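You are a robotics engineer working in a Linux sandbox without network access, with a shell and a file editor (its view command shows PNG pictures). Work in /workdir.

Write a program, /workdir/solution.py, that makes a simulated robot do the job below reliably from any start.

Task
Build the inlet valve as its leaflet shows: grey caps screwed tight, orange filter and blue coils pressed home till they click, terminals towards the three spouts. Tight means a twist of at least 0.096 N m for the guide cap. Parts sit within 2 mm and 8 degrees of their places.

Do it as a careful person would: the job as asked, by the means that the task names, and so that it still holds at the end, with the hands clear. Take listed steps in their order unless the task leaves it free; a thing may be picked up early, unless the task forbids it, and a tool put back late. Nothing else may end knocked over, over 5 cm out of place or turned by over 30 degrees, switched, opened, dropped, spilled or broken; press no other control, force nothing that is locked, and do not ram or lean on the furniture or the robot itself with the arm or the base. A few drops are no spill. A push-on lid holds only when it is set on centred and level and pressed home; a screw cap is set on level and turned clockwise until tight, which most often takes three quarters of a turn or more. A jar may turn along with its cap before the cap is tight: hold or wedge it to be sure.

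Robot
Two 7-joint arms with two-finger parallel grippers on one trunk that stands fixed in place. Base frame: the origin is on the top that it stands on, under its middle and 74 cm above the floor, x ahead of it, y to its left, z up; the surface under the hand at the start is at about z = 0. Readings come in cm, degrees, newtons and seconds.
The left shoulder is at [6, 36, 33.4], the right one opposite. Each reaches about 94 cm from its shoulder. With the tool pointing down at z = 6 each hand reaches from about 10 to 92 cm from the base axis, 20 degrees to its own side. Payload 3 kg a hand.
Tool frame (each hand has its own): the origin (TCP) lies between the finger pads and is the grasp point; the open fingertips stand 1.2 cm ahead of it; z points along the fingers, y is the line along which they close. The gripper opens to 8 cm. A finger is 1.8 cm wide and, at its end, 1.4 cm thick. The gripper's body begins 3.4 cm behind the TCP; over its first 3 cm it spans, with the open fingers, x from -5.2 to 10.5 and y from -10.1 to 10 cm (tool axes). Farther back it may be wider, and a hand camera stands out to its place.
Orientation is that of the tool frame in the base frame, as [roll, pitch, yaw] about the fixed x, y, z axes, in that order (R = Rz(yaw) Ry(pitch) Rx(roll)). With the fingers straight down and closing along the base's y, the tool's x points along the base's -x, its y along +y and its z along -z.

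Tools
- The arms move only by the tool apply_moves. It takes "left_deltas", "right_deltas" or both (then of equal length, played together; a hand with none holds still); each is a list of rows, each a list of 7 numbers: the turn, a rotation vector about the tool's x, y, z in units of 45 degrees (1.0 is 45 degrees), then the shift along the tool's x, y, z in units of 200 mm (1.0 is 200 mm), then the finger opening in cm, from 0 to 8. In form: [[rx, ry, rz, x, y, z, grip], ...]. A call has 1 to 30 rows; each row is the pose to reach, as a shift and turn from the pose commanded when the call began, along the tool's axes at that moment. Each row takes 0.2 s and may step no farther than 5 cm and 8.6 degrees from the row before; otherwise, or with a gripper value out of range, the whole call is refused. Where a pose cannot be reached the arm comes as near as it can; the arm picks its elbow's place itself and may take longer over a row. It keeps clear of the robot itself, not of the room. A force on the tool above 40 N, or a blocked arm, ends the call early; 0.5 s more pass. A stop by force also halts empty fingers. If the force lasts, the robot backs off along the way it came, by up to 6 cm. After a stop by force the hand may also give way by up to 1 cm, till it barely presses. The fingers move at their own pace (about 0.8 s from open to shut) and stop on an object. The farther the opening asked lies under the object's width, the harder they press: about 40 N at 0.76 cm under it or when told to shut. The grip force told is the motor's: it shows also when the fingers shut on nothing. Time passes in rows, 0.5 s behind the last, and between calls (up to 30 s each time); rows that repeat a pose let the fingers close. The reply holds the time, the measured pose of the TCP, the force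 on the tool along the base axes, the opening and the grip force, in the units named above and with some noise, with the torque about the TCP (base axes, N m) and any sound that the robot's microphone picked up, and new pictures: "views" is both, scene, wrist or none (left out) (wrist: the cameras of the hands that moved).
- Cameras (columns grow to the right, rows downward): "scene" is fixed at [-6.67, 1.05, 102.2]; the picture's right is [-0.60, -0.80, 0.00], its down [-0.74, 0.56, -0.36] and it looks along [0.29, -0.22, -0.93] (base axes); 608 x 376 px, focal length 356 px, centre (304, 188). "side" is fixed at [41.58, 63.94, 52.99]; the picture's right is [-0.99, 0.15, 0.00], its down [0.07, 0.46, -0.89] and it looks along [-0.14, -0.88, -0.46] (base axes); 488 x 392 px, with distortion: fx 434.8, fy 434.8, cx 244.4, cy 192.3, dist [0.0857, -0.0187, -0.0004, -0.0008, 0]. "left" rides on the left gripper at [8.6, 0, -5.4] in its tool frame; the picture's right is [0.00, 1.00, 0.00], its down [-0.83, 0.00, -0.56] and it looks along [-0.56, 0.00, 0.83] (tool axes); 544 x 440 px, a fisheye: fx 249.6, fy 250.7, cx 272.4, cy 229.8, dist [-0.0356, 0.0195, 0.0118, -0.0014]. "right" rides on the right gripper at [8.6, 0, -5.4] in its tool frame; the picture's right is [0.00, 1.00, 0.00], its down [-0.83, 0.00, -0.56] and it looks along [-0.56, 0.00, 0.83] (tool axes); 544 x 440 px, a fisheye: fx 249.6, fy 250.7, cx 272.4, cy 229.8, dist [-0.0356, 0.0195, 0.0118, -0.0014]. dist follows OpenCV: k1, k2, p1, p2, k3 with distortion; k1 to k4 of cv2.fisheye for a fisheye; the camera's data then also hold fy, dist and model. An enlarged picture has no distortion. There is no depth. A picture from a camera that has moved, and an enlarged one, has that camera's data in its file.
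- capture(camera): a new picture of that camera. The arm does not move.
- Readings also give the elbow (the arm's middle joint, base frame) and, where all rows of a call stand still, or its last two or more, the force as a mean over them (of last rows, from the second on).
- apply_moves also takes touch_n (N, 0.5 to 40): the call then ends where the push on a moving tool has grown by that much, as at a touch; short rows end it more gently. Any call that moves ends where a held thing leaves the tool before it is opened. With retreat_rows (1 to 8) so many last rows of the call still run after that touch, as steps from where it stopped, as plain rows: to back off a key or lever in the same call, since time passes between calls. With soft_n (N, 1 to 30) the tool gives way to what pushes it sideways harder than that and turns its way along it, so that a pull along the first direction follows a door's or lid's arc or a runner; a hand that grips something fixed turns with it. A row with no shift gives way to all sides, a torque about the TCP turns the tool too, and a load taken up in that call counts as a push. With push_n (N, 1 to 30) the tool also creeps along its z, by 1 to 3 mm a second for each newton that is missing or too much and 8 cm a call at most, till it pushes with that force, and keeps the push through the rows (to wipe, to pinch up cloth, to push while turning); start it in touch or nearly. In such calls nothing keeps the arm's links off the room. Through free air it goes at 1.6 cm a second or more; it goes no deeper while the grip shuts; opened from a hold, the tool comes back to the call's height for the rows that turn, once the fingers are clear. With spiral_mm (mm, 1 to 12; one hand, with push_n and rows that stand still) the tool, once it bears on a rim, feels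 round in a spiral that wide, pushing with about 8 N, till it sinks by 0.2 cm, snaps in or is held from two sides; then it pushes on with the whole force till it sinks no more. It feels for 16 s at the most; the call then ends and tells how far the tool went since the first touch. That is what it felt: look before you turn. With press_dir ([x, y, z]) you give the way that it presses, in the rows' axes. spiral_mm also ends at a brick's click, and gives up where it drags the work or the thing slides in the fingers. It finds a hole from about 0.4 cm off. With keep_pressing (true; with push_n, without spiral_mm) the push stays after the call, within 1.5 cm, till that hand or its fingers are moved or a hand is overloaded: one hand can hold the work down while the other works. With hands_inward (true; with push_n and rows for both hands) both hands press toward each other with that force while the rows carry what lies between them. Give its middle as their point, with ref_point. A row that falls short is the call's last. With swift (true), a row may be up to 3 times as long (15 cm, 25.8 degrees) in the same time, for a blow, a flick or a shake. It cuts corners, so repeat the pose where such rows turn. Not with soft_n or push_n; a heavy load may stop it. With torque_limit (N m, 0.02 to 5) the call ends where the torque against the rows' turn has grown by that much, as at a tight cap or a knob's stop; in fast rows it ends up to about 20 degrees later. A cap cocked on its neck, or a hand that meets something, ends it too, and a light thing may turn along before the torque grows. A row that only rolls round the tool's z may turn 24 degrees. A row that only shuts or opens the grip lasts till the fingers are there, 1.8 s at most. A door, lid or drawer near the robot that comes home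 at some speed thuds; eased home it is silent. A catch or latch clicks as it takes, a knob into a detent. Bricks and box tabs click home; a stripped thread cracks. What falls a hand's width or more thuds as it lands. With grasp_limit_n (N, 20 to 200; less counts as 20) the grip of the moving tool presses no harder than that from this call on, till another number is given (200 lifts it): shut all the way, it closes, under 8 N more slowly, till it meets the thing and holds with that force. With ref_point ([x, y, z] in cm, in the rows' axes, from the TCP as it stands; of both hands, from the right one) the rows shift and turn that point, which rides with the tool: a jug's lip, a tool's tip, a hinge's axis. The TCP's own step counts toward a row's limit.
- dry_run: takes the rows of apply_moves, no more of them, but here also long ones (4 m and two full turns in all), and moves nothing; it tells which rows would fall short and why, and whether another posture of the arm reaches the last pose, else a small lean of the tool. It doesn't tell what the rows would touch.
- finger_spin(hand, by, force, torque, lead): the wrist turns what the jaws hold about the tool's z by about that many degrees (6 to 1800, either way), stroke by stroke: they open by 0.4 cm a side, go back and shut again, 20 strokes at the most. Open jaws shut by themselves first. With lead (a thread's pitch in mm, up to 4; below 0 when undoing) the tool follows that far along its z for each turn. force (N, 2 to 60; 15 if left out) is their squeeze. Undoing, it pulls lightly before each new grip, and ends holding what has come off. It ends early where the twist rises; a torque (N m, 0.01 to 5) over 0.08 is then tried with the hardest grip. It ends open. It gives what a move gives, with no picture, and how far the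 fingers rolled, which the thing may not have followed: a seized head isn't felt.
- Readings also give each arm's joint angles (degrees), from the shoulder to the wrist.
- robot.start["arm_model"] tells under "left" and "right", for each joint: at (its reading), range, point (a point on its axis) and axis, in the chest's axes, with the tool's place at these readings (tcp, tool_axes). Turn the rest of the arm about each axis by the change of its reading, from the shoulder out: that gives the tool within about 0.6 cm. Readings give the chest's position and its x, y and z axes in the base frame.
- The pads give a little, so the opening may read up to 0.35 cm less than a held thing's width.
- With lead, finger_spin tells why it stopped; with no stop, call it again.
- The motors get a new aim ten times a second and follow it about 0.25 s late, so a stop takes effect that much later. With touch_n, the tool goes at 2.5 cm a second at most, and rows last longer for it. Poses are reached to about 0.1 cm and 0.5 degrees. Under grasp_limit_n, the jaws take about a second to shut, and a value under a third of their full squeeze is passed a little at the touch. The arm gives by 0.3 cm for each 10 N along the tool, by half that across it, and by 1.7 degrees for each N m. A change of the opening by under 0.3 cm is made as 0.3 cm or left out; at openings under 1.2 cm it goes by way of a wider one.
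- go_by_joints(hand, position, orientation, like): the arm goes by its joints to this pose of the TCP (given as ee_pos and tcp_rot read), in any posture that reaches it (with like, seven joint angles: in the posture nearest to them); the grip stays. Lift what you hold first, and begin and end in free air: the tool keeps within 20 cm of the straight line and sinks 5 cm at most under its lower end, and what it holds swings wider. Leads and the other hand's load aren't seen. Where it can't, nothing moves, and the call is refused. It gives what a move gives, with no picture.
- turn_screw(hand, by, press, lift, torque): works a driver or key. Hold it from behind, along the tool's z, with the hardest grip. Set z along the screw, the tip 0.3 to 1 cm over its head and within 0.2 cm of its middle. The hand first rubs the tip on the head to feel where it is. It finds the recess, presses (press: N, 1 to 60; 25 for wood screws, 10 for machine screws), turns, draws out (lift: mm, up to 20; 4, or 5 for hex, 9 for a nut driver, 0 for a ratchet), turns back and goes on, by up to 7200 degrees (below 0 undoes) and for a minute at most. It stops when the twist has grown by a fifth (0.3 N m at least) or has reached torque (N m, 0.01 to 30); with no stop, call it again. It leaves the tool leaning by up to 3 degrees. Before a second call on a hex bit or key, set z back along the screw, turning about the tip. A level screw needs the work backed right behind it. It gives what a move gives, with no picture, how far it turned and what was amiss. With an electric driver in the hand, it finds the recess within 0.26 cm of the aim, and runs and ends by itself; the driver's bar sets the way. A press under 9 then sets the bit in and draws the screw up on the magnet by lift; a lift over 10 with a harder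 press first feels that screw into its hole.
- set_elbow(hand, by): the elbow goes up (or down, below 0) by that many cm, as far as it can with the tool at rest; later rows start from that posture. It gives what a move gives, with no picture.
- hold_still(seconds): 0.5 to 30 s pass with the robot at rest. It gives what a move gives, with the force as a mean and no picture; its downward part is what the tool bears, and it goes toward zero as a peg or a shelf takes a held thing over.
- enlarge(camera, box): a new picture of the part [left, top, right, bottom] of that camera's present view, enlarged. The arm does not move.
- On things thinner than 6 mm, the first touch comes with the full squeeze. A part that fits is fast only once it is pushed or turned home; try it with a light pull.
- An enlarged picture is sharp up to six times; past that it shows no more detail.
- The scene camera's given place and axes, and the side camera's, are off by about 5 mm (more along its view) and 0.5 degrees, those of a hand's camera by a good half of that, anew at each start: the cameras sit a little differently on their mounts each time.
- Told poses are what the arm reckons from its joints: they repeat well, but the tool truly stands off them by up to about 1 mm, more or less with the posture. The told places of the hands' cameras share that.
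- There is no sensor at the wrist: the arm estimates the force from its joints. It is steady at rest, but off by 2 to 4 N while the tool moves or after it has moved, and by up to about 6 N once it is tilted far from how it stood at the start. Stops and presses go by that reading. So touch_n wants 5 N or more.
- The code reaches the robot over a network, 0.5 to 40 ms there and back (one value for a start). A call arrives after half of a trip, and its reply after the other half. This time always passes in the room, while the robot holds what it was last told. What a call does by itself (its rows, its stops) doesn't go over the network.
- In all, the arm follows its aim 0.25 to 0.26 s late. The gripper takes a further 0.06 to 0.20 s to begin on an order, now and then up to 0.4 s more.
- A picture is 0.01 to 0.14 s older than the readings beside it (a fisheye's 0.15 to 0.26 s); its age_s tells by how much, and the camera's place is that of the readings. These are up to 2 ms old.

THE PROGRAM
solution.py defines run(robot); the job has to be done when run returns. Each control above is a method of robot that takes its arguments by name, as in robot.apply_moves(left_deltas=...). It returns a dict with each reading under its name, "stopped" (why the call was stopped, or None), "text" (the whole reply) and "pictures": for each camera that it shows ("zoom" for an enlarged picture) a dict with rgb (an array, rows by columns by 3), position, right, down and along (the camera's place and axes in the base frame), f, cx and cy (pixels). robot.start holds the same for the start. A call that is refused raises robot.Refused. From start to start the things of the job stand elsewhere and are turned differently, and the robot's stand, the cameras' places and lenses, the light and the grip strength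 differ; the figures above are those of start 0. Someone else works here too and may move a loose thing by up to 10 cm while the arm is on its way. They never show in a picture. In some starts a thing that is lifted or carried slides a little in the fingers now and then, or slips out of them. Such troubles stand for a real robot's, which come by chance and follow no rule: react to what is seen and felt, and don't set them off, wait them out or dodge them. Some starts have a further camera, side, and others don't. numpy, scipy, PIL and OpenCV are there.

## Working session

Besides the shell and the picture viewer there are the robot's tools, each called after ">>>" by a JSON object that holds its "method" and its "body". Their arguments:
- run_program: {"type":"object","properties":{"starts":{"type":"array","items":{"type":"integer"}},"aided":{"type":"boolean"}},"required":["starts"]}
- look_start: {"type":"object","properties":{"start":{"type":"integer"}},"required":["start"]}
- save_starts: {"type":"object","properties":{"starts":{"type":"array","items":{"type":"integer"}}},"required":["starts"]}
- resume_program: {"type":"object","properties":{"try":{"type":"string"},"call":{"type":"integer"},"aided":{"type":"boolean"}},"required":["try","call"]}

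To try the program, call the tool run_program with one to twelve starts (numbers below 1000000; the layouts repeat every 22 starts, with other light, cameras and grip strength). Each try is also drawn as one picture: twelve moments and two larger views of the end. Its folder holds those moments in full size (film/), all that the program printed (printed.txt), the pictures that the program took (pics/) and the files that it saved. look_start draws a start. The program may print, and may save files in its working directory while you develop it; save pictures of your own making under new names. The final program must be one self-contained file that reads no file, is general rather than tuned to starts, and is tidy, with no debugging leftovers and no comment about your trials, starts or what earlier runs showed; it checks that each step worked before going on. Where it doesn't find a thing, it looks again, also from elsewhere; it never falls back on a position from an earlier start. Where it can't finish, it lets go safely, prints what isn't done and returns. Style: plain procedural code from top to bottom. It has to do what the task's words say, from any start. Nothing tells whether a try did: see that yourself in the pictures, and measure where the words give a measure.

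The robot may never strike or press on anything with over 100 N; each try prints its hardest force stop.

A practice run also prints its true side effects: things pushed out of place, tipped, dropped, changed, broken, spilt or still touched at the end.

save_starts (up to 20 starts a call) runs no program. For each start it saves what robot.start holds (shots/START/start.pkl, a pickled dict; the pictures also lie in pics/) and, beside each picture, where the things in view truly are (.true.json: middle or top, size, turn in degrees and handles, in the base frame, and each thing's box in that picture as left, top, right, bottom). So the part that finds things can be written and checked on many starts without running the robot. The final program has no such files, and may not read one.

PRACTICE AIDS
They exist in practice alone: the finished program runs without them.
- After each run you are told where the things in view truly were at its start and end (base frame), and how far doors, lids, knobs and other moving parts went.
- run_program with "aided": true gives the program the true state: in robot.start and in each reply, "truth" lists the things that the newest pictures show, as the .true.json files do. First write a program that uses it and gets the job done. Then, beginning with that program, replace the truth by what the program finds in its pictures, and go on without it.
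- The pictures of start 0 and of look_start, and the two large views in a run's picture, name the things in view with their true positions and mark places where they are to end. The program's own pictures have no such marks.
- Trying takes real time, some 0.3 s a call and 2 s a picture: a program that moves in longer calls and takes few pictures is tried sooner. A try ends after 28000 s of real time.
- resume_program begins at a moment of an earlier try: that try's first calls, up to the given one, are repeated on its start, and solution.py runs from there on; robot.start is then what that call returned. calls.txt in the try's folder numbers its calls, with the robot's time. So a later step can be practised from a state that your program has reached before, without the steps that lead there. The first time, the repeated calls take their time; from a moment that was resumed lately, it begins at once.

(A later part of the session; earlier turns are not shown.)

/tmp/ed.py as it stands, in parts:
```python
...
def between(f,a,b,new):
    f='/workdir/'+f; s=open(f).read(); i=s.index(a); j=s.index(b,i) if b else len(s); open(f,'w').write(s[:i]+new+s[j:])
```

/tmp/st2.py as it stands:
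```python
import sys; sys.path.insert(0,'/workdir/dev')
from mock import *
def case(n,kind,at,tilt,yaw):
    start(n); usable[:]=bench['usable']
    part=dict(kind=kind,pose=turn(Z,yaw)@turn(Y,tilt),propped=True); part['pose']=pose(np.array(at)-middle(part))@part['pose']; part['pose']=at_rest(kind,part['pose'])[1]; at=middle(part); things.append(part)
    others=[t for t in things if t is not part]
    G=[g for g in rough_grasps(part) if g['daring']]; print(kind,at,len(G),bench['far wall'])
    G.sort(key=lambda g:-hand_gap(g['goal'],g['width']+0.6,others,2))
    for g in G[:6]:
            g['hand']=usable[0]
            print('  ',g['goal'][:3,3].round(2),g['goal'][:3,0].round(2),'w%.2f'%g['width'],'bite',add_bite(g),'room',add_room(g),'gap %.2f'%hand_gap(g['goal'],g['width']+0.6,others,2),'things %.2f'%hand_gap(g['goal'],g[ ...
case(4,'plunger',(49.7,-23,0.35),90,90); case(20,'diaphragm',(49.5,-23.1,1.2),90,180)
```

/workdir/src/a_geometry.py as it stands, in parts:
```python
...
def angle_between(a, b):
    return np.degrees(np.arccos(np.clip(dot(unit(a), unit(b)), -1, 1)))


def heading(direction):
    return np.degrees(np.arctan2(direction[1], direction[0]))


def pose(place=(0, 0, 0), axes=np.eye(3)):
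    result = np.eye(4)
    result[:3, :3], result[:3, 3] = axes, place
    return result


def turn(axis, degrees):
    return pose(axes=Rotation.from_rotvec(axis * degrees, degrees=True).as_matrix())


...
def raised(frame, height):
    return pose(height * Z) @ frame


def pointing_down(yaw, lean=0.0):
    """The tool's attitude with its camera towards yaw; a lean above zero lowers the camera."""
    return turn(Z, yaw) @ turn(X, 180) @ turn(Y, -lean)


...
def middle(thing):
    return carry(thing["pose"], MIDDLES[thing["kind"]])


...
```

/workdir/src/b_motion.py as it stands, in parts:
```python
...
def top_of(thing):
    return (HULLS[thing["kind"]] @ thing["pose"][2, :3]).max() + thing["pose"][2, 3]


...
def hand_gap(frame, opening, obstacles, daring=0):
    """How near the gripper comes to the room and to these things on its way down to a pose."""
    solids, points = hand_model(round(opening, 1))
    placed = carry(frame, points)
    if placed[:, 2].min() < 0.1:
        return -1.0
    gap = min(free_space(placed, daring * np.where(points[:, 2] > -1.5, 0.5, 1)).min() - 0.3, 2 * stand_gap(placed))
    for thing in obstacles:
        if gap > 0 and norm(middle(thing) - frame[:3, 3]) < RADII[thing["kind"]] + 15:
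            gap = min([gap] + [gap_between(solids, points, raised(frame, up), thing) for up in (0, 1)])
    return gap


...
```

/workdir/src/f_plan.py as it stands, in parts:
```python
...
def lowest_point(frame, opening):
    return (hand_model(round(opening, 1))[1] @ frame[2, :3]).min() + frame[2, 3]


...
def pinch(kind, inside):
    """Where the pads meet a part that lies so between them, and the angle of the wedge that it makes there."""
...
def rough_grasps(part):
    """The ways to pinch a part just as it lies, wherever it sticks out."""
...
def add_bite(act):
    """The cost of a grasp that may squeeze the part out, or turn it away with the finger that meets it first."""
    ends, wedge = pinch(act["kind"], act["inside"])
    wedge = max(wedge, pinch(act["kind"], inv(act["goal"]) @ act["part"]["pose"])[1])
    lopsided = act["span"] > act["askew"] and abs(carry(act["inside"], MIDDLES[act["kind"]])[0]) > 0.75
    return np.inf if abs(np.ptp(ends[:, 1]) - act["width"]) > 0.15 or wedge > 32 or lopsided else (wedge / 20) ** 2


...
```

```bash
cd /workdir && python - <<'EOF'
exec(open('/workdir/dev/ed.py').read())
between('src/f_plan.py','def rough_grasps(part):','def add_bite(act):','''def rough_grasps(part):
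    """The ways to pinch a part just as it lies, wherever it sticks out."""
    top = pose((*middle(part)[:2], top_of(part))) @ turn(Z, heading(part["pose"][:3, 2]))
    depths = [deep for deep in (0.5, 0.8, 1.3, 2) if deep < top[2, 3]]
    for yaw, lean, ahead, deep in product(range(0, 360, 15), (0, 14, -14, 28, -28), (0, 0.7, -0.7, 1.3, -1.3, 1.8, -1.8), depths):
        goal = top @ pointing_down(yaw, lean) @ pose((ahead, 0, deep - 1.2))
        goal = raised(goal, max(0, 0.15 - lowest_point(goal, 1)))
        ends, wedge = pinch(part["kind"], inv(goal) @ part["pose"])
        goal, width, slant = goal @ pose(ends.mean(0) * Y), np.ptp(ends[:, 1]), angle_between(ends[0] - ends[1], Y)
        for daring in (0, 2) if max(wedge, slant) < 35 else ():
            yield dict(part=part, kind=part["kind"], goal=goal, inside=inv(goal) @ part["pose"], width=width, askew=width,
                       span=width, daring=daring, cost=abs(lean) / 20 + abs(ahead) + slant / 8 + 3 * (ends[:, 2].max() + daring))


''')
EOF
OMP_NUM_THREADS=1 timeout 570 python dev/stuck.py 2>&1 | cut -c1-170
```

```text
3 | diaphragm | [ 28.8 -24.    1.8] | gap -0.16 | NONE 3s | L c19.5 hR w2.15 o2.8 z2.39 lean-0 d0 15s | DRAG c-1.3 [ 28.9 -24.1   4.4] [-2.8  1.1  0. ] 1s
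20 | diaphragm | [ 49.5 -23.1   1.2] | gap 2.00 | NONE 0s | L c18.8 hR w1.14 o2.7 z2.02 lean28 d2 16s | nodrag 1s
4 | plunger | [33.7 -1.7  1.5] | gap -0.01 | L c15.6 h0 w0.70 o1.7 z2.62 lean-0 dNone 6s | L c17.3 hR w3.19 o4.8 z2.55 lean-0 d0 11s | DRAG c4.3 [33.6 -2.5  3. ] [ 2.6 -1
14 | plunger | [ 26.1 -26.8   1.3] | gap -0.03 | L c18.6 h0 w0.70 o1.7 z2.44 lean-0 dNone 4s | L c20.5 hR w0.68 o2.3 z2.37 lean-0 d0 11s | DRAG c9.0 [ 26.6 -26.2   2.8] [
15 | plunger | [ 26.5 -21.1   1. ] | gap -0.59 | NONE 2s | NONE 12s | nodrag 0s
19 | diaphragm | [ 27.1 -19.6   2.4] | gap -0.04 | L c7.2 h0 w1.20 o2.2 z3.50 lean-0 dNone 1s | L c9.3 hR w1.16 o1.8 z2.42 lean-0 d0 3s | DRAG c-2.6 [ 27.3 -19.6   4.4] [
21 | diaphragm | [ 23.7 -17.    2.2] | gap -0.32 | NONE 2s | L c23.7 hR w0.30 o1.3 z4.34 lean-14 d0 20s | DRAG c1.1 [ 22.9 -17.3   4.5] [-2.1  2.1  0. ] 1s
21 | diaphragm | [ 23.7 -17.    2.2] | gap -0.34 | NONE 2s | NONE 33s | DRAG c3.4 [ 23.5 -17.1   4.5] [-2.1  2.1  0. ] 1s
21 | diaphragm | [ 23.7 -17.    2.2] | gap -0.26 | NONE 2s | L c25.5 hR w0.30 o0.9 z4.34 lean-14 d0 26s | DRAG c1.8 [ 23.7 -16.5   4.5] [-2.9  0.8  0. ] 2s
21 | diaphragm | [ 23.7 -17.    2.2] | gap -0.05 | NONE 2s | L c24.4 hR w0.47 o2.1 z4.34 lean-14 d0 23s | DRAG c-1.3 [ 23.4 -16.8   4.5] [-2.9  0.8  0. ] 0s
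4 | plunger | [ 25.5 -23.5   0.3] | gap -0.00 | NONE 2s | L c20.1 hR w3.19 o3.8 z1.35 lean-0 d0 3s | DRAG c12.4 [ 24.8 -22.3   1.8] [-2.6  1.5  0. ] 7s
4 | plunger | [29.5 -3.   0.3] | gap 0.19 | NONE 2s | L c16.5 hR w3.19 o4.2 z1.35 lean-0 d0 1s | DRAG c8.6 [30.9 -3.5  1.8] [ 2.6 -1.5  0. ] 6s
4 | plunger | [ 49.7 -23.    0.3] | gap 2.00 | NONE 0s | NONE 2s | nodrag 1s
4 | plunger | [ 29.5 -58.6   0.3] | gap 2.00 | NONE 0s | NONE 2s | nodrag 1s
4 | plunger | [ 28.  -21.    1.3] | gap -0.02 | NONE 4s | NONE 14s | DRAG c0.1 [ 26.8 -20.9   2.9] [-3.  0.  0.] 0s
4 | plunger | [ 27.5 -22.5   1.3] | gap -0.04 | NONE 5s | L c23.4 hR w0.81 o1.4 z2.37 lean-0 d0 12s | DRAG c6.1 [ 25.5 -22.    2.8] [-2.6  1.5  0. ] 2s
041 cases
0 | 3 | [ 35.1 -22.5   0.3] | NONE | NONE | nodrag 5s
4 | 7 | [ 50.2 -24.2   0.3] | NONE | NONE | nodrag 1s
11 | 14 | [ 34.1 -27.7   1.8] | NONE | NONE | DRAG c0.7 [ 33.9 -26.5   3.6] [ 0.6 -2.9  0. ] 0s
14 | 26 | [ 33.6 -26.2   1.4] | NONE | NONE | DRAG c-0.3 [ 34.5 -27.1   2.8] [ 2.4 -1.8  0. ] 0s
20 | 11 | [ 34.8 -26.8   1.3] | NONE | L c19.4 hR w0.69 o1.3 z2.38 lean-0 d0 | DRAG c-0.4 [ 35.6 -27.7   2.8] [ 1.6 -2.6  0. ] 0s
12 | 11 | [ 42.9 -22.8   0.3] | NONE | L c20.1 hR w0.69 o1.7 z1.38 lean-0 d0 | nodrag 1s
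15 | 4 | [ 37.2 -21.2   0.3] | R c6.4 h0 w0.70 o2.3 z1.61 lean30 dNone | R c10.5 hR w0.68 o2.3 z1.62 lean28 d0 | DRAG c1.6 [ 37.8 -20.9   1.8] [3. 0. 0.] 1s
```

```bash
cd /workdir && sed -i 's/for daring in (0, 2) if/for daring in (0, 3) if/; s/3 \* (ends\[:, 2\].max() + daring))/3 * (ends[:, 2].max() + daring))/; s/np.where(points\[:, 2\] > -1.5, 0.5, 1)/np.where(points[:, 2] > -1.5, 0.35, 1)/' src/f_plan.py src/b_motion.py && sed -i 's/others,2)/others,3)/g' /tmp/st2.py && OMP_NUM_THREADS=1 python /tmp/st2.py | cut -c1-200; ./mk.sh dev/harness.py; python dev/names.py | tail -2; dev/mk2.sh 5 7
```

```text
plunger [ 49.7 -23.    0.3] 148 73.0
   [ 49.5 -23.    1.5] [-1.   0.  -0.2] w3.19 bite 3.2827337286895503e-11 room 2.1091781960782923 gap 0.34 things 0.34 4 3.089402289426479
   [ 49.4 -23.    1.6] [ 0.9 -0.   0.5] w3.19 bite 0.033330634096981455 room inf gap 0.04 things 0.10 4 inf
   [ 50.  -23.    1.6] [-0.9  0.  -0.5] w3.19 bite 3.2827337286895503e-11 room inf gap -0.08 things -0.64 4 inf
   [ 50.2 -23.    1.5] [-1.   0.  -0.2] w3.19 bite 3.2827337286895503e-11 room inf gap -0.10 things 0.52 4 inf
   [ 49.5 -23.    1.5] [-0.9  0.2 -0.2] w3.21 bite 0.2765053149181964 room inf gap -0.26 things 0.98 4 3.2400019233590314
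   [ 49.5 -23.1   1.5] [-0.9 -0.2 -0.2] w3.21 bite 0.9498320913280036 room inf gap -0.26 things 0.48 4 3.9056380173435703
diaphragm [ 49.5 -23.1   1.2] 1194 73.0
   [ 48.4 -22.9   1.5] [-0.9  0.2 -0.2] w1.28 bite 1.3512152899928107 room inf gap 0.79 things 0.79 4 3.068731267380156
   [ 48.3 -22.9   2. ] [-0.9  0.2 -0.2] w1.26 bite 1.3512152899928107 room 3.080222401318817 gap 0.77 things 0.77 4 2.644798975782809
   [ 48.9 -22.6   2.1] [-0.9  0.2 -0.2] w2.05 bite 0.6167498276514541 room 1.907631411156491 gap 0.45 things 1.31 4 3.5207843076651963
   [ 48.5 -22.6   1.7] [-0.8  0.2 -0.5] w1.98 bite 2.410300808337685 room 1.8638379694494178 gap 0.37 things 0.37 4 0.775499800634572
   [ 48.8 -22.6   1.6] [-0.8  0.2 -0.5] w2.05 bite 0.6210036598306916 room inf gap 0.31 things 0.31 4 inf
   [ 48.3 -22.9   1.6] [-0.8  0.2 -0.5] w1.31 bite 1.3512152899928127 room inf gap 0.31 things 0.31 4 0.7247405630229824
undefined set()
unused []
 # 5 left: coiR16*(2,-0,s35) >t0 coiR21*(1,-45,((-1,0),(1,0),True))h10 >t10 filR4*(1,-0) >t0 diaL6*(0,20)E >t0 capR7*(0,20) >t40 capR14*(0,-0) >t111 capR7*(0,30) >t31 capR22*(2,10) >t110 capR9*(0,20) >t41 coiL7h9 coiR12*(0,-50,s30) >t10 the left arm finds no way to the posture planned | legs 125 218s 13 
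 # 7 right: filL6*(2,20)E >t5 diaR3*(0,10) >t0 diaR5*(0,10) >t0 pluR9h9o1.0 pluR10h9 capR6*(0,30) >t30 capR10*(0,20)h12 >t35 capR14*(0,10) >t110 capR8*(0,10) >t46 coiR11*(0,-10,s-30)h9 >t0 coiR13*(0,-40,s-15) >t0 | legs 96 118s 13 
```

>>> {"method": "run_program", "body": {"starts": [24,26,27,30,33,34,36,37,40,41,42,43], "aided": true}}

```text
start 24: the program ran to its end; ended at 1296 s after 719 calls; force stops 0; side effects: none; picture: runs/042_start24/film.png
truly, at the start (base frame, cm): valve diaphragm middle [42.5, -7.0, 0.7], turned -13.0 degrees; valve plunger middle [25.3, -1.0, 1.9], turned 90.0 degrees; valve diaphragm middle [46.6, 3.0, 0.7], turned 71.0 degrees; valve plunger middle [29.5, -1.0, 1.9], turned 90.0 degrees; valve diaphragm middle [20.2, -10.2, 0.7], turned 145.0 degrees; valve plunger middle [33.7, -1.0, 1.9], turned 90.0 degrees; guide cap middle [36.8, -47.5, 1.3], turned -3.0 degrees; valve coil middle [21.9, -35.0, 1.4], turned -127.0 degrees; guide cap middle [12.4, -49.4, 1.3], turned -149.0 degrees; valve coil middle [32.7, -41.0, 1.4], turned 22.0 degrees; guide cap middle [15.7, -18.4, 1.3], turned 118.0 degrees; valve coil middle [45.3, -32.9, 1.4], turned 91.0 degrees; inlet filter middle [46.3, -16.4, 1.4], turned 97.0 degrees; valve leaflet middle [61.4, -25.5, 13.3], turned -92.0 degrees; blue plug middle [32.4, 11.8, 3.1], turned 90.0 degrees
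truly, at the end (base frame, cm): valve diaphragm middle [31.0, -18.3, 3.8], turned -16.0 degrees; valve plunger middle [31.0, -23.4, 5.2], turned 164.0 degrees; valve diaphragm middle [31.0, -28.7, 3.8], turned -22.0 degrees; valve plunger middle [31.0, -28.7, 5.2], turned 0.0 degrees; valve diaphragm middle [31.0, -23.5, 3.8], turned -135.0 degrees; valve plunger middle [31.0, -18.3, 5.2], turned 94.0 degrees; guide cap middle [31.0, -18.3, 5.3], turned -28.0 degrees; valve coil middle [30.3, -28.7, 6.1], turned -90.0 degrees; guide cap middle [31.0, -28.7, 5.3], turned 19.0 degrees; valve coil middle [30.3, -18.3, 6.1], turned -90.0 degrees; guide cap middle [31.0, -23.5, 5.3], turned 33.0 degrees; valve coil middle [30.3, -23.5, 6.1], turned -90.0 degrees; inlet filter middle [36.6, -23.5, 4.5], turned 90.0 degrees
a cap is not where it was thought to be
the left hand was stopped in row 3 (left hand): the force on the tool changed by as much a
The valve is built.

start 26: the program ran to its end; ended at 1402 s after 798 calls; force stops 1, the hardest at 40 N; side effects: none; picture: runs/042_start26/film.png
truly, at the start (base frame, cm): valve diaphragm middle [33.5, -40.9, 0.7], turned -89.0 degrees; valve plunger middle [25.3, -1.0, 1.9], turned 90.0 degrees; valve diaphragm middle [15.8, -11.5, 0.7], turned -115.0 degrees; valve plunger middle [29.5, -1.0, 1.9], turned 90.0 degrees; valve diaphragm middle [48.9, 2.0, 0.7], turned -12.0 degrees; valve plunger middle [33.7, -1.0, 1.9], turned 90.0 degrees; guide cap middle [21.4, -28.8, 1.3], turned -32.0 degrees; valve coil middle [39.3, -50.7, 1.4], turned 80.0 degrees; guide cap middle [22.4, -51.7, 1.3], turned 78.0 degrees; valve coil middle [43.4, -25.5, 1.4], turned 21.0 degrees; guide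 cap middle [41.1, -13.7, 1.3], turned 148.0 degrees; valve coil middle [22.6, -38.9, 1.4], turned -25.0 degrees; inlet filter middle [44.2, 6.1, 1.4], turned -8.0 degrees; valve leaflet middle [60.8, -23.4, 13.3], turned -95.0 degrees; blue plug middle [32.4, 11.8, 3.1], turned 90.0 degrees; brown plug middle [28.6, 11.8, 3.1], turned 90.0 degrees
truly, at the end (base frame, cm): valve diaphragm middle [31.0, -28.7, 3.8], turned -29.0 degrees; valve plunger middle [31.1, -28.7, 5.2], turned -165.0 degrees; valve diaphragm middle [31.0, -23.5, 3.8], turned -115.0 degrees; valve plunger middle [31.0, -18.2, 5.2], turned 90.0 degrees; valve diaphragm middle [31.0, -18.3, 3.8], turned -15.0 degrees; valve plunger middle [31.0, -23.5, 5.2], turned 90.0 degrees; guide cap middle [31.0, -23.5, 5.3], turned 36.0 degrees; valve coil middle [30.3, -28.7, 6.1], turned -91.0 degrees; guide cap middle [31.0, -18.3, 5.3], turned 46.0 degrees; valve coil middle [30.3, -23.5, 6.1], turned -90.0 degrees; guide cap middle [31.0, -28.7, 5.3], turned -2.0 degrees; valve coil middle [30.3, -18.3, 6.1], turned -90.0 degrees; inlet filter middle [36.6, -23.5, 4.5], turned 90.0 degrees
the fingers did not close on the diaphragm
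a diaphragm is not where it was thought to be
the left hand does not get to where it should
The valve is built.

start 27: the program ran to its end; ended at 5228 s after 3268 calls; force stops 0; side effects: none; picture: runs/042_start27/film.png
truly, at the start (base frame, cm): valve diaphragm middle [10.8, -19.8, 0.7], turned 148.0 degrees; valve plunger middle [25.3, -11.0, 1.9], turned 90.0 degrees; valve diaphragm middle [36.1, -17.5, 0.7], turned -95.0 degrees; valve plunger middle [29.5, -11.0, 1.9], turned 90.0 degrees; valve diaphragm middle [20.4, -20.7, 0.7], turned -141.0 degrees; valve plunger middle [33.7, -11.0, 1.9], turned 90.0 degrees; guide cap middle [28.3, -46.9, 1.3], turned -53.0 degrees; valve coil middle [18.0, -38.8, 1.4], turned 129.0 degrees; guide cap middle [45.7, -57.1, 1.3], turned 22.0 degrees; guide cap middle [30.4, -52.1, 1.3], turned 19.0 degrees; valve coil middle [56.5, -61.0, 1.4], turned 82.0 degrees; inlet filter middle [36.3, -52.4, 1.4], turned 92.0 degrees; valve leaflet middle [57.8, -29.6, 13.3], turned -84.0 degrees; blue plug middle [32.4, 1.8, 3.1], turned 90.0 degrees; brown plug middle [28.6, 1.8, 3.1], turned 90.0 degrees; green plug middle [24.8, 1.8, 3.1], turned 90.0 degrees
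truly, at the end (base frame, cm): valve diaphragm middle [31.0, -38.7, 3.8], turned 92.0 degrees; valve plunger middle [31.0, -38.7, 5.2], turned -45.0 degrees; valve diaphragm middle [31.0, -33.5, 3.8], turned -170.0 degrees; valve plunger middle [31.0, -28.2, 5.2], turned 59.0 degrees; valve diaphragm middle [31.0, -28.3, 3.8], turned -109.0 degrees; valve plunger middle [31.0, -33.5, 5.2], turned 135.0 degrees; guide cap middle [28.3, -46.9, 1.3], turned -53.0 degrees; valve coil middle [18.8, 16.1, 1.4], turned 153.0 degrees; guide cap middle [45.7, -57.1, 1.3], turned 22.0 degrees; valve coil middle [20.8, -62.9, 1.4], turned -69.0 degrees; guide cap middle [39.1, -49.9, 2.4], turned -93.0 degrees; valve coil middle [33.1, -57.8, 1.4], turned 62.0 degrees; inlet filter middle [36.6, -33.5, 4.5], turned 90.0 degrees
a plunger is not at its place
a plunger is nowhere to be seen
a plunger is nowhere to be seen
a plunger is nowhere to be seen
a plunger is nowhere to be seen
a plunger is nowhere to be seen
a plunger is nowhere to be seen
a plunger is nowhere to be seen
a plunger is nowhere to be seen
a plunger is nowhere to be seen
a plunger is nowhere to be seen
a plunger is nowhere to be seen
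a plunger is nowhere to be seen
a plunger is nowhere to be seen
a plunger is nowhere to be seen
a plunger is nowhere to be seen
a plunger is nowhere to be seen
a plunger is nowhere to be seen
a plunger is nowhere to be seen
Not done: plunger, cap, cap, cap, coil, coil, coil

start 30: the program ran to its end; ended at 1476 s after 838 calls; force stops 0; side effects: none; picture: runs/042_start30/film.png
truly, at the start (base frame, cm): valve diaphragm middle [39.8, -14.4, 0.7], turned -177.0 degrees; valve plunger middle [25.3, -21.0, 1.9], turned 90.0 degrees; valve diaphragm middle [19.4, -27.3, 0.7], turned 86.0 degrees; valve plunger middle [29.5, -21.0, 1.9], turned 90.0 degrees; valve diaphragm middle [23.2, -32.0, 0.7], turned -47.0 degrees; valve plunger middle [33.7, -21.0, 1.9], turned 90.0 degrees; guide cap middle [15.8, -56.9, 1.3], turned 56.0 degrees; valve coil middle [18.2, -44.0, 1.4], turned -90.0 degrees; guide cap middle [24.5, -52.0, 1.8], turned 34.0 degrees; valve coil middle [45.6, -42.6, 1.4], turned 138.0 degrees; guide cap middle [42.4, -35.1, 1.3], turned -27.0 degrees; valve coil middle [45.0, -52.4, 1.4], turned 171.0 degrees; inlet filter middle [40.7, -18.8, 1.4], turned -107.0 degrees; valve leaflet middle [61.4, -41.6, 13.3], turned -85.0 degrees; blue plug middle [32.4, -8.2, 3.1], turned 90.0 degrees; brown plug middle [28.6, -8.2, 3.1], turned 90.0 degrees
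truly, at the end (base frame, cm): valve diaphragm middle [31.0, -43.5, 3.8], turned 135.0 degrees; valve plunger middle [31.0, -48.7, 5.2], turned 58.0 degrees; valve diaphragm middle [31.0, -38.3, 3.8], turned 139.0 degrees; valve plunger middle [31.0, -38.3, 5.2], turned -74.0 degrees; valve diaphragm middle [31.0, -48.7, 3.8], turned -3.0 degrees; valve plunger middle [31.0, -43.5, 5.2], turned -90.0 degrees; guide cap middle [31.0, -43.5, 5.3], turned 76.0 degrees; valve coil middle [30.3, -43.5, 6.1], turned -90.0 degrees; guide cap middle [31.0, -48.7, 5.3], turned 109.0 degrees; valve coil middle [30.3, -38.3, 6.1], turned -90.0 degrees; guide cap middle [31.0, -38.3, 5.3], turned 88.0 degrees; valve coil middle [30.3, -48.7, 6.1], turned -90.0 degrees; inlet filter middle [36.6, -43.5, 4.5], turned 90.0 degrees
The valve is built.

start 33: the program ran to its end; ended at 1409 s after 799 calls; force stops 0; side effects: none; picture: runs/042_start33/film.png
truly, at the start (base frame, cm): valve diaphragm middle [39.6, -4.9, 0.7], turned 25.0 degrees; valve plunger middle [25.3, -1.0, 1.9], turned 90.0 degrees; valve diaphragm middle [23.5, -39.1, 0.7], turned 75.0 degrees; valve plunger middle [29.5, -1.0, 1.9], turned 90.0 degrees; valve diaphragm middle [18.8, -7.2, 0.7], turned -125.0 degrees; valve plunger middle [33.7, -1.0, 1.9], turned 90.0 degrees; guide cap middle [28.4, -49.0, 1.3], turned 163.0 degrees; valve coil middle [17.8, -33.9, 1.4], turned 120.0 degrees; guide cap middle [43.9, -19.8, 1.3], turned -99.0 degrees; valve coil middle [18.5, -25.7, 1.4], turned -133.0 degrees; guide cap middle [53.0, -45.5, 1.3], turned 153.0 degrees; valve coil middle [42.4, -40.8, 1.4], turned 119.0 degrees; inlet filter middle [46.9, -27.0, 1.4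], turned -120.0 degrees; valve leaflet middle [60.4, -17.7, 13.3], turned -91.0 degrees; blue plug middle [32.4, 11.8, 3.1], turned 90.0 degrees; brown plug middle [28.6, 11.8, 3.1], turned 90.0 degrees
truly, at the end (base frame, cm): valve diaphragm middle [31.0, -18.3, 3.8], turned 25.0 degrees; valve plunger middle [31.1, -18.3, 5.2], turned 91.0 degrees; valve diaphragm middle [31.0, -28.7, 3.8], turned -114.0 degrees; valve plunger middle [30.9, -28.7, 5.2], turned -150.0 degrees; valve diaphragm middle [31.0, -23.5, 3.8], turned -139.0 degrees; valve plunger middle [31.0, -23.5, 5.2], turned 1.0 degrees; guide cap middle [31.0, -23.5, 5.3], turned -60.0 degrees; valve coil middle [30.3, -23.5, 6.1], turned -90.0 degrees; guide cap middle [31.0, -18.3, 5.3], turned -44.0 degrees; valve coil middle [30.3, -28.7, 6.1], turned -90.0 degrees; guide cap middle [31.0, -28.7, 5.3], turned 50.0 degrees; valve coil middle [30.3, -18.3, 6.1], turned -90.0 degrees; inlet filter middle [36.6, -23.5, 4.5], turned 89.0 degrees
The valve is built.

start 34: the program ran to its end; ended at 1463 s after 840 calls; force stops 0; side effects: none; picture: runs/042_start34/film.png
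truly, at the start (base frame, cm): valve diaphragm middle [15.9, 5.6, 0.7], turned -128.0 degrees; valve plunger middle [25.3, -1.0, 1.9], turned 90.0 degrees; valve diaphragm middle [15.9, -24.4, 0.7], turned -75.0 degrees; valve plunger middle [29.5, -1.0, 1.9], turned 90.0 degrees; valve diaphragm middle [29.3, -10.4, 0.7], turned -93.0 degrees; valve plunger middle [33.7, -1.0, 1.9], turned 90.0 degrees; guide cap middle [41.2, -19.3, 1.3], turned -132.0 degrees; valve coil middle [23.7, -46.6, 1.4], turned 140.0 degrees; guide cap middle [20.1, -13.2, 1.3], turned -149.0 degrees; valve coil middle [42.0, -43.3, 1.4], turned -82.0 degrees; guide cap middle [42.9, -27.0, 1.3], turned 109.0 degrees; valve coil middle [45.4, -52.2, 1.4], turned 66.0 degrees; inlet filter middle [22.0, -19.6, 1.4], turned -18.0 degrees; valve leaflet middle [60.2, -24.6, 13.3], turned -96.0 degrees; blue plug middle [32.4, 11.8, 3.1], turned 90.0 degrees; brown plug middle [28.6, 11.8, 3.1], turned 90.0 degrees
truly, at the end (base frame, cm): valve diaphragm middle [31.0, -18.3, 3.8], turned 179.0 degrees; valve plunger middle [31.0, -18.3, 5.2], turned 90.0 degrees; valve diaphragm middle [31.0, -28.7, 3.8], turned 91.0 degrees; valve plunger middle [31.0, -23.5, 5.2], turned 1.0 degrees; valve diaphragm middle [31.0, -23.5, 3.8], turned -90.0 degrees; valve plunger middle [31.0, -28.7, 5.2], turned 176.0 degrees; guide cap middle [31.0, -18.3, 5.3], turned -51.0 degrees; valve coil middle [30.3, -18.3, 6.1], turned -90.0 degrees; guide cap middle [31.0, -23.5, 5.3], turned -142.0 degrees; valve coil middle [30.3, -23.5, 6.1], turned -89.0 degrees; guide cap middle [31.0, -28.7, 5.3], turned -35.0 degrees; valve coil middle [30.3, -28.7, 6.1], turned -90.0 degrees; inlet filter middle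 [36.6, -23.5, 4.5], turned -89.0 degrees
the left arm was stopped (left hand): the held thing left the tool; the commanded pose is 
The valve is built.

start 36: the program ran to its end; ended at 1648 s after 926 calls; force stops 0; side effects: none; picture: runs/042_start36/film.png
truly, at the start (base frame, cm): valve diaphragm middle [43.3, -26.0, 0.7], turned -122.0 degrees; valve plunger middle [25.3, -1.0, 1.9], turned 90.0 degrees; valve diaphragm middle [22.3, -17.2, 0.7], turned -125.0 degrees; valve plunger middle [29.5, -1.0, 1.9], turned 90.0 degrees; valve diaphragm middle [24.0, -30.8, 0.7], turned 24.0 degrees; valve plunger middle [33.7, -1.0, 1.9], turned 90.0 degrees; guide cap middle [41.4, -50.4, 1.3], turned -57.0 degrees; valve coil middle [19.3, -55.0, 1.4], turned -115.0 degrees; guide cap middle [46.2, -41.4, 1.3], turned -73.0 degrees; valve coil middle [16.6, -25.8, 1.4], turned 56.0 degrees; guide cap middle [34.8, -40.1, 1.3], turned 130.0 degrees; valve coil middle [27.9, -48.9, 1.4], turned -14.0 degrees; inlet filter middle [16.2, -4.2, 1.4], turned -79.0 degrees; valve leaflet middle [61.5, -26.4, 13.3], turned -89.0 degrees; blue plug middle [32.4, 11.8, 3.1], turned 90.0 degrees; brown plug middle [28.6, 11.8, 3.1], turned 90.0 degrees
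truly, at the end (base frame, cm): valve diaphragm middle [31.0, -23.5, 3.8], turned -116.0 degrees; valve plunger middle [31.0, -23.4, 5.2], turned 121.0 degrees; valve diaphragm middle [31.0, -18.3, 3.8], turned -135.0 degrees; valve plunger middle [31.0, -18.2, 5.2], turned 164.0 degrees; valve diaphragm middle [31.0, -28.7, 3.8], turned -63.0 degrees; valve plunger middle [31.1, -28.7, 5.2], turned 95.0 degrees; guide cap middle [31.0, -18.3, 5.3], turned -108.0 degrees; valve coil middle [30.3, -23.5, 6.1], turned -90.0 degrees; guide cap middle [31.0, -28.7, 5.3], turned -18.0 degrees; valve coil middle [30.3, -28.7, 6.1], turned -90.0 degrees; guide cap middle [31.0, -23.5, 5.3], turned -146.0 degrees; valve coil middle [30.3, -18.3, 6.1], turned -91.0 degrees; inlet filter middle [36.6, -23.5, 4.5], turned -90.0 degrees
the right hand was stopped in row 2 (right hand): the force on the tool changed by as much
the right hand was stopped in row 2 (right hand): the force on the tool changed by as much
the right hand was stopped in row 3 (right hand): the force on the tool changed by as much
a cap is not where it was thought to be
The valve is built.

start 37: the program ran to its end; ended at 1459 s after 815 calls; force stops 0; side effects: none; picture: runs/042_start37/film.png
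truly, at the start (base frame, cm): valve diaphragm middle [43.8, -24.2, 0.7], turned 123.0 degrees; valve plunger middle [25.3, -21.0, 1.9], turned 90.0 degrees; valve diaphragm middle [20.2, -14.0, 0.7], turned -165.0 degrees; valve plunger middle [29.5, -21.0, 1.9], turned 90.0 degrees; valve diaphragm middle [35.8, -26.1, 0.7], turned 50.0 degrees; valve plunger middle [33.7, -21.0, 1.9], turned 90.0 degrees; guide cap middle [14.1, -51.4, 1.3], turned 147.0 degrees; valve coil middle [43.3, -45.8, 1.4], turned -163.0 degrees; guide cap middle [43.4, -58.9, 1.3], turned -112.0 degrees; valve coil middle [23.4, -70.1, 1.4], turned 44.0 degrees; guide cap middle [19.9, -37.0, 1.3], turned 122.0 degrees; valve coil middle [43.5, -33.2, 1.4], turned -16.0 degrees; inlet filter middle [20.8, -26.2, 1.4], turned 94.0 degrees; valve leaflet middle [60.7, -52.6, 13.3], turned -98.0 degrees; blue plug middle [32.4, -8.2, 3.1], turned 90.0 degrees; brown plug middle [28.6, -8.2, 3.1], turned 90.0 degrees
truly, at the end (base frame, cm): valve diaphragm middle [31.0, -43.5, 3.8], turned -35.0 degrees; valve plunger middle [31.1, -48.7, 5.2], turned 31.0 degrees; valve diaphragm middle [31.1, -48.7, 3.8], turned -95.0 degrees; valve plunger middle [31.0, -38.3, 5.2], turned 131.0 degrees; valve diaphragm middle [31.0, -38.2, 3.8], turned -113.0 degrees; valve plunger middle [31.0, -43.4, 5.2], turned -74.0 degrees; guide cap middle [31.0, -38.3, 5.3], turned -96.0 degrees; valve coil middle [30.3, -48.7, 6.1], turned -90.0 degrees; guide cap middle [31.0, -48.7, 5.3], turned 139.0 degrees; valve coil middle [30.3, -43.5, 6.1], turned -90.0 degrees; guide cap middle [31.0, -43.5, 5.3], turned -113.0 degrees; valve coil middle [30.3, -38.3, 6.1], turned -90.0 degrees; inlet filter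 middle [36.6, -43.5, 4.5], turned -90.0 degrees
a cap is not where it was thought to be
The valve is built.

start 40: the program ran to its end; ended at 1451 s after 846 calls; force stops 1, the hardest at 40 N; side effects: none; picture: runs/042_start40/film.png
truly, at the start (base frame, cm): valve diaphragm middle [18.5, -19.6, 0.7], turned 133.0 degrees; valve plunger middle [25.3, -1.0, 1.9], turned 90.0 degrees; valve diaphragm middle [42.6, 2.6, 0.7], turned 123.0 degrees; valve plunger middle [29.5, -1.0, 1.9], turned 90.0 degrees; valve diaphragm middle [26.4, -9.7, 0.7], turned -122.0 degrees; valve plunger middle [33.7, -1.0, 1.9], turned 90.0 degrees; guide cap middle [25.0, -45.1, 1.3], turned -76.0 degrees; valve coil middle [20.5, -27.3, 1.4], turned -42.0 degrees; guide cap middle [39.7, -51.7, 1.3], turned -10.0 degrees; valve coil middle [35.9, -43.7, 1.4], turned 2.0 degrees; guide cap middle [44.4, -44.2, 1.3], turned -57.0 degrees; valve coil middle [23.9, -53.0, 1.4], turned 178.0 degrees; inlet filter middle [51.6, 0.7, 1.4], turned 173.0 degrees; valve leaflet middle [61.3, -24.2, 13.3], turned -86.0 degrees; blue plug middle [32.4, 11.8, 3.1], turned 90.0 degrees; brown plug middle [28.6, 11.8, 3.1], turned 90.0 degrees
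truly, at the end (base frame, cm): valve diaphragm middle [31.0, -28.7, 3.8], turned 135.0 degrees; valve plunger middle [31.1, -28.7, 5.2], turned 165.0 degrees; valve diaphragm middle [31.0, -18.3, 3.8], turned 30.0 degrees; valve plunger middle [31.0, -18.3, 5.2], turned 91.0 degrees; valve diaphragm middle [31.0, -23.5, 3.8], turned -124.0 degrees; valve plunger middle [31.0, -23.4, 5.2], turned 90.0 degrees; guide cap middle [31.0, -23.5, 5.3], turned -33.0 degrees; valve coil middle [30.3, -23.5, 6.1], turned -90.0 degrees; guide cap middle [31.0, -28.7, 5.3], turned -15.0 degrees; valve coil middle [30.3, -18.3, 6.1], turned -91.0 degrees; guide cap middle [31.0, -18.3, 5.3], turned -121.0 degrees; valve coil middle [30.3, -28.7, 6.1], turned -90.0 degrees; inlet filter middle [36.6, -23.5, 4.5], turned 90.0 degrees
the right hand was stopped in row 3 (right hand): the force on the tool changed by as much
the right hand was stopped in row 2 (right hand): the force on the tool changed by as much
The valve is built.

start 41: the program ran to its end; ended at 1413 s after 800 calls; force stops 0; side effects: none; picture: runs/042_start41/film.png
truly, at the start (base frame, cm): valve diaphragm middle [43.1, -6.4, 0.7], turned -88.0 degrees; valve plunger middle [25.3, -1.0, 1.9], turned 90.0 degrees; valve diaphragm middle [16.0, -4.2, 0.7], turned 109.0 degrees; valve plunger middle [29.5, -1.0, 1.9], turned 90.0 degrees; valve diaphragm middle [42.4, 6.3, 0.7], turned -63.0 degrees; valve plunger middle [33.7, -1.0, 1.9], turned 90.0 degrees; guide cap middle [34.6, -56.8, 1.3], turned -133.0 degrees; valve coil middle [27.7, -44.4, 1.4], turned 26.0 degrees; guide cap middle [18.8, -28.9, 1.3], turned 139.0 degrees; valve coil middle [46.3, -25.1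, 1.4], turned 121.0 degrees; guide cap middle [36.3, -4.6, 1.3], turned 72.0 degrees; valve coil middle [22.5, -52.4, 1.4], turned -57.0 degrees; inlet filter middle [17.5, -14.0, 1.4], turned -130.0 degrees; valve leaflet middle [61.3, -22.9, 13.3], turned -88.0 degrees; blue plug middle [32.4, 11.8, 3.1], turned 90.0 degrees; brown plug middle [28.6, 11.8, 3.1], turned 90.0 degrees
truly, at the end (base frame, cm): valve diaphragm middle [31.0, -23.5, 3.8], turned -91.0 degrees; valve plunger middle [31.0, -23.4, 5.2], turned 90.0 degrees; valve diaphragm middle [31.0, -18.3, 3.8], turned 140.0 degrees; valve plunger middle [31.1, -28.7, 5.2], turned 120.0 degrees; valve diaphragm middle [31.0, -28.7, 3.8], turned -75.0 degrees; valve plunger middle [31.0, -18.3, 5.2], turned 96.0 degrees; guide cap middle [31.0, -23.5, 5.3], turned -89.0 degrees; valve coil middle [30.3, -18.3, 6.1], turned -90.0 degrees; guide cap middle [31.0, -28.7, 5.3], turned -10.0 degrees; valve coil middle [30.3, -23.5, 6.1], turned -90.0 degrees; guide cap middle [31.0, -18.3, 5.3], turned 32.0 degrees; valve coil middle [30.3, -28.7, 6.1], turned -90.0 degrees; inlet filter middle [36.6, -23.5, 4.5], turned -90.0 degrees
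the fingers did not close on the coil
a coil is not where it was thought to be
The valve is built.

start 42: the program ran to its end; ended at 1394 s after 793 calls; force stops 0; side effects: none; picture: runs/042_start42/film.png
truly, at the start (base frame, cm): valve diaphragm middle [15.6, 5.8, 0.7], turned 71.0 degrees; valve plunger middle [25.3, -1.0, 1.9], turned 90.0 degrees; valve diaphragm middle [33.2, -6.5, 0.7], turned -19.0 degrees; valve plunger middle [29.5, -1.0, 1.9], turned 90.0 degrees; valve diaphragm middle [21.9, -17.6, 0.7], turned -137.0 degrees; valve plunger middle [33.7, -1.0, 1.9], turned 90.0 degrees; guide cap middle [42.6, -25.3, 1.3], turned -10.0 degrees; valve coil middle [42.0, -43.6, 1.4], turned -77.0 degrees; guide cap middle [34.9, -54.6, 1.3], turned 50.0 degrees; valve coil middle [16.0, -24.7, 1.4], turned 67.0 degrees; guide cap middle [19.2, -47.7, 1.3], turned 93.0 degrees; valve coil middle [28.1, -42.6, 1.4], turned -59.0 degrees; inlet filter middle [43.9, -5.4, 1.4], turned 60.0 degrees; valve leaflet middle [59.2, -32.6, 13.3], turned -97.0 degrees; blue plug middle [32.4, 11.8, 3.1], turned 90.0 degrees; brown plug middle [28.6, 11.8, 3.1], turned 90.0 degrees
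truly, at the end (base frame, cm): valve diaphragm middle [31.0, -28.7, 3.8], turned -140.0 degrees; valve plunger middle [31.0, -18.3, 5.2], turned 94.0 degrees; valve diaphragm middle [31.0, -23.5, 3.8], turned -112.0 degrees; valve plunger middle [31.0, -28.7, 5.2], turned 165.0 degrees; valve diaphragm middle [31.0, -18.2, 3.8], turned -134.0 degrees; valve plunger middle [31.0, -23.5, 5.2], turned 25.0 degrees; guide cap middle [31.0, -18.3, 5.3], turned 26.0 degrees; valve coil middle [30.3, -23.5, 6.1], turned -90.0 degrees; guide cap middle [31.0, -28.7, 5.3], turned -165.0 degrees; valve coil middle [30.3, -28.7, 6.1], turned -90.0 degrees; guide cap middle [31.0, -23.5, 5.3], turned 28.0 degrees; valve coil middle [30.3, -18.3, 6.1], turned -89.0 degrees; inlet filter middle [36.6, -23.5, 4.5], turned 89.0 degrees
The valve is built.

start 43: the program ran to its end; ended at 1582 s after 846 calls; force stops 0; side effects: none; picture: runs/042_start43/film.png
truly, at the start (base frame, cm): valve diaphragm middle [39.6, 13.0, 0.7], turned -30.0 degrees; valve plunger middle [20.3, 4.0, 1.9], turned 90.0 degrees; valve diaphragm middle [20.9, -3.4, 0.7], turned -137.0 degrees; valve plunger middle [24.5, 4.0, 1.9], turned 90.0 degrees; valve diaphragm middle [12.5, -16.1, 0.7], turned -17.0 degrees; valve plunger middle [28.7, 4.0, 1.9], turned 90.0 degrees; guide cap middle [39.0, -9.1, 1.3], turned 79.0 degrees; valve coil middle [26.1, -33.5, 1.4], turned 5.0 degrees; guide cap middle [21.0, -41.6, 1.3], turned -112.0 degrees; valve coil middle [29.2, -40.8, 1.4], turned 144.0 degrees; guide cap middle [39.5, -18.5, 1.3], turned -103.0 degrees; valve coil middle [20.3, -34.4, 1.4], turned 103.0 degrees; inlet filter middle [39.7, -27.2, 1.4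], turned -109.0 degrees; valve leaflet middle [54.6, -22.2, 13.3], turned -89.0 degrees; blue plug middle [27.4, 16.8, 3.1], turned 90.0 degrees
truly, at the end (base frame, cm): valve diaphragm middle [26.0, -18.5, 3.8], turned 75.0 degrees; valve plunger middle [26.0, -23.7, 5.2], turned 53.0 degrees; valve diaphragm middle [26.0, -13.3, 3.8], turned -140.0 degrees; valve plunger middle [26.0, -13.3, 5.2], turned 1.0 degrees; valve diaphragm middle [26.0, -23.7, 3.8], turned 68.0 degrees; valve plunger middle [26.0, -18.5, 5.2], turned 164.0 degrees; guide cap middle [26.0, -23.7, 5.3], turned 22.0 degrees; valve coil middle [25.3, -23.7, 6.1], turned -90.0 degrees; guide cap middle [26.0, -18.5, 5.3], turned 22.0 degrees; valve coil middle [25.3, -13.3, 6.1], turned -90.0 degrees; guide cap middle [26.0, -13.3, 5.3], turned -137.0 degrees; valve coil middle [25.3, -18.5, 6.1], turned -90.0 degrees; inlet filter middle [31.6, -18.5, 4.5], turned -90.0 degrees
a cap is not where it was thought to be
The valve is built.
```

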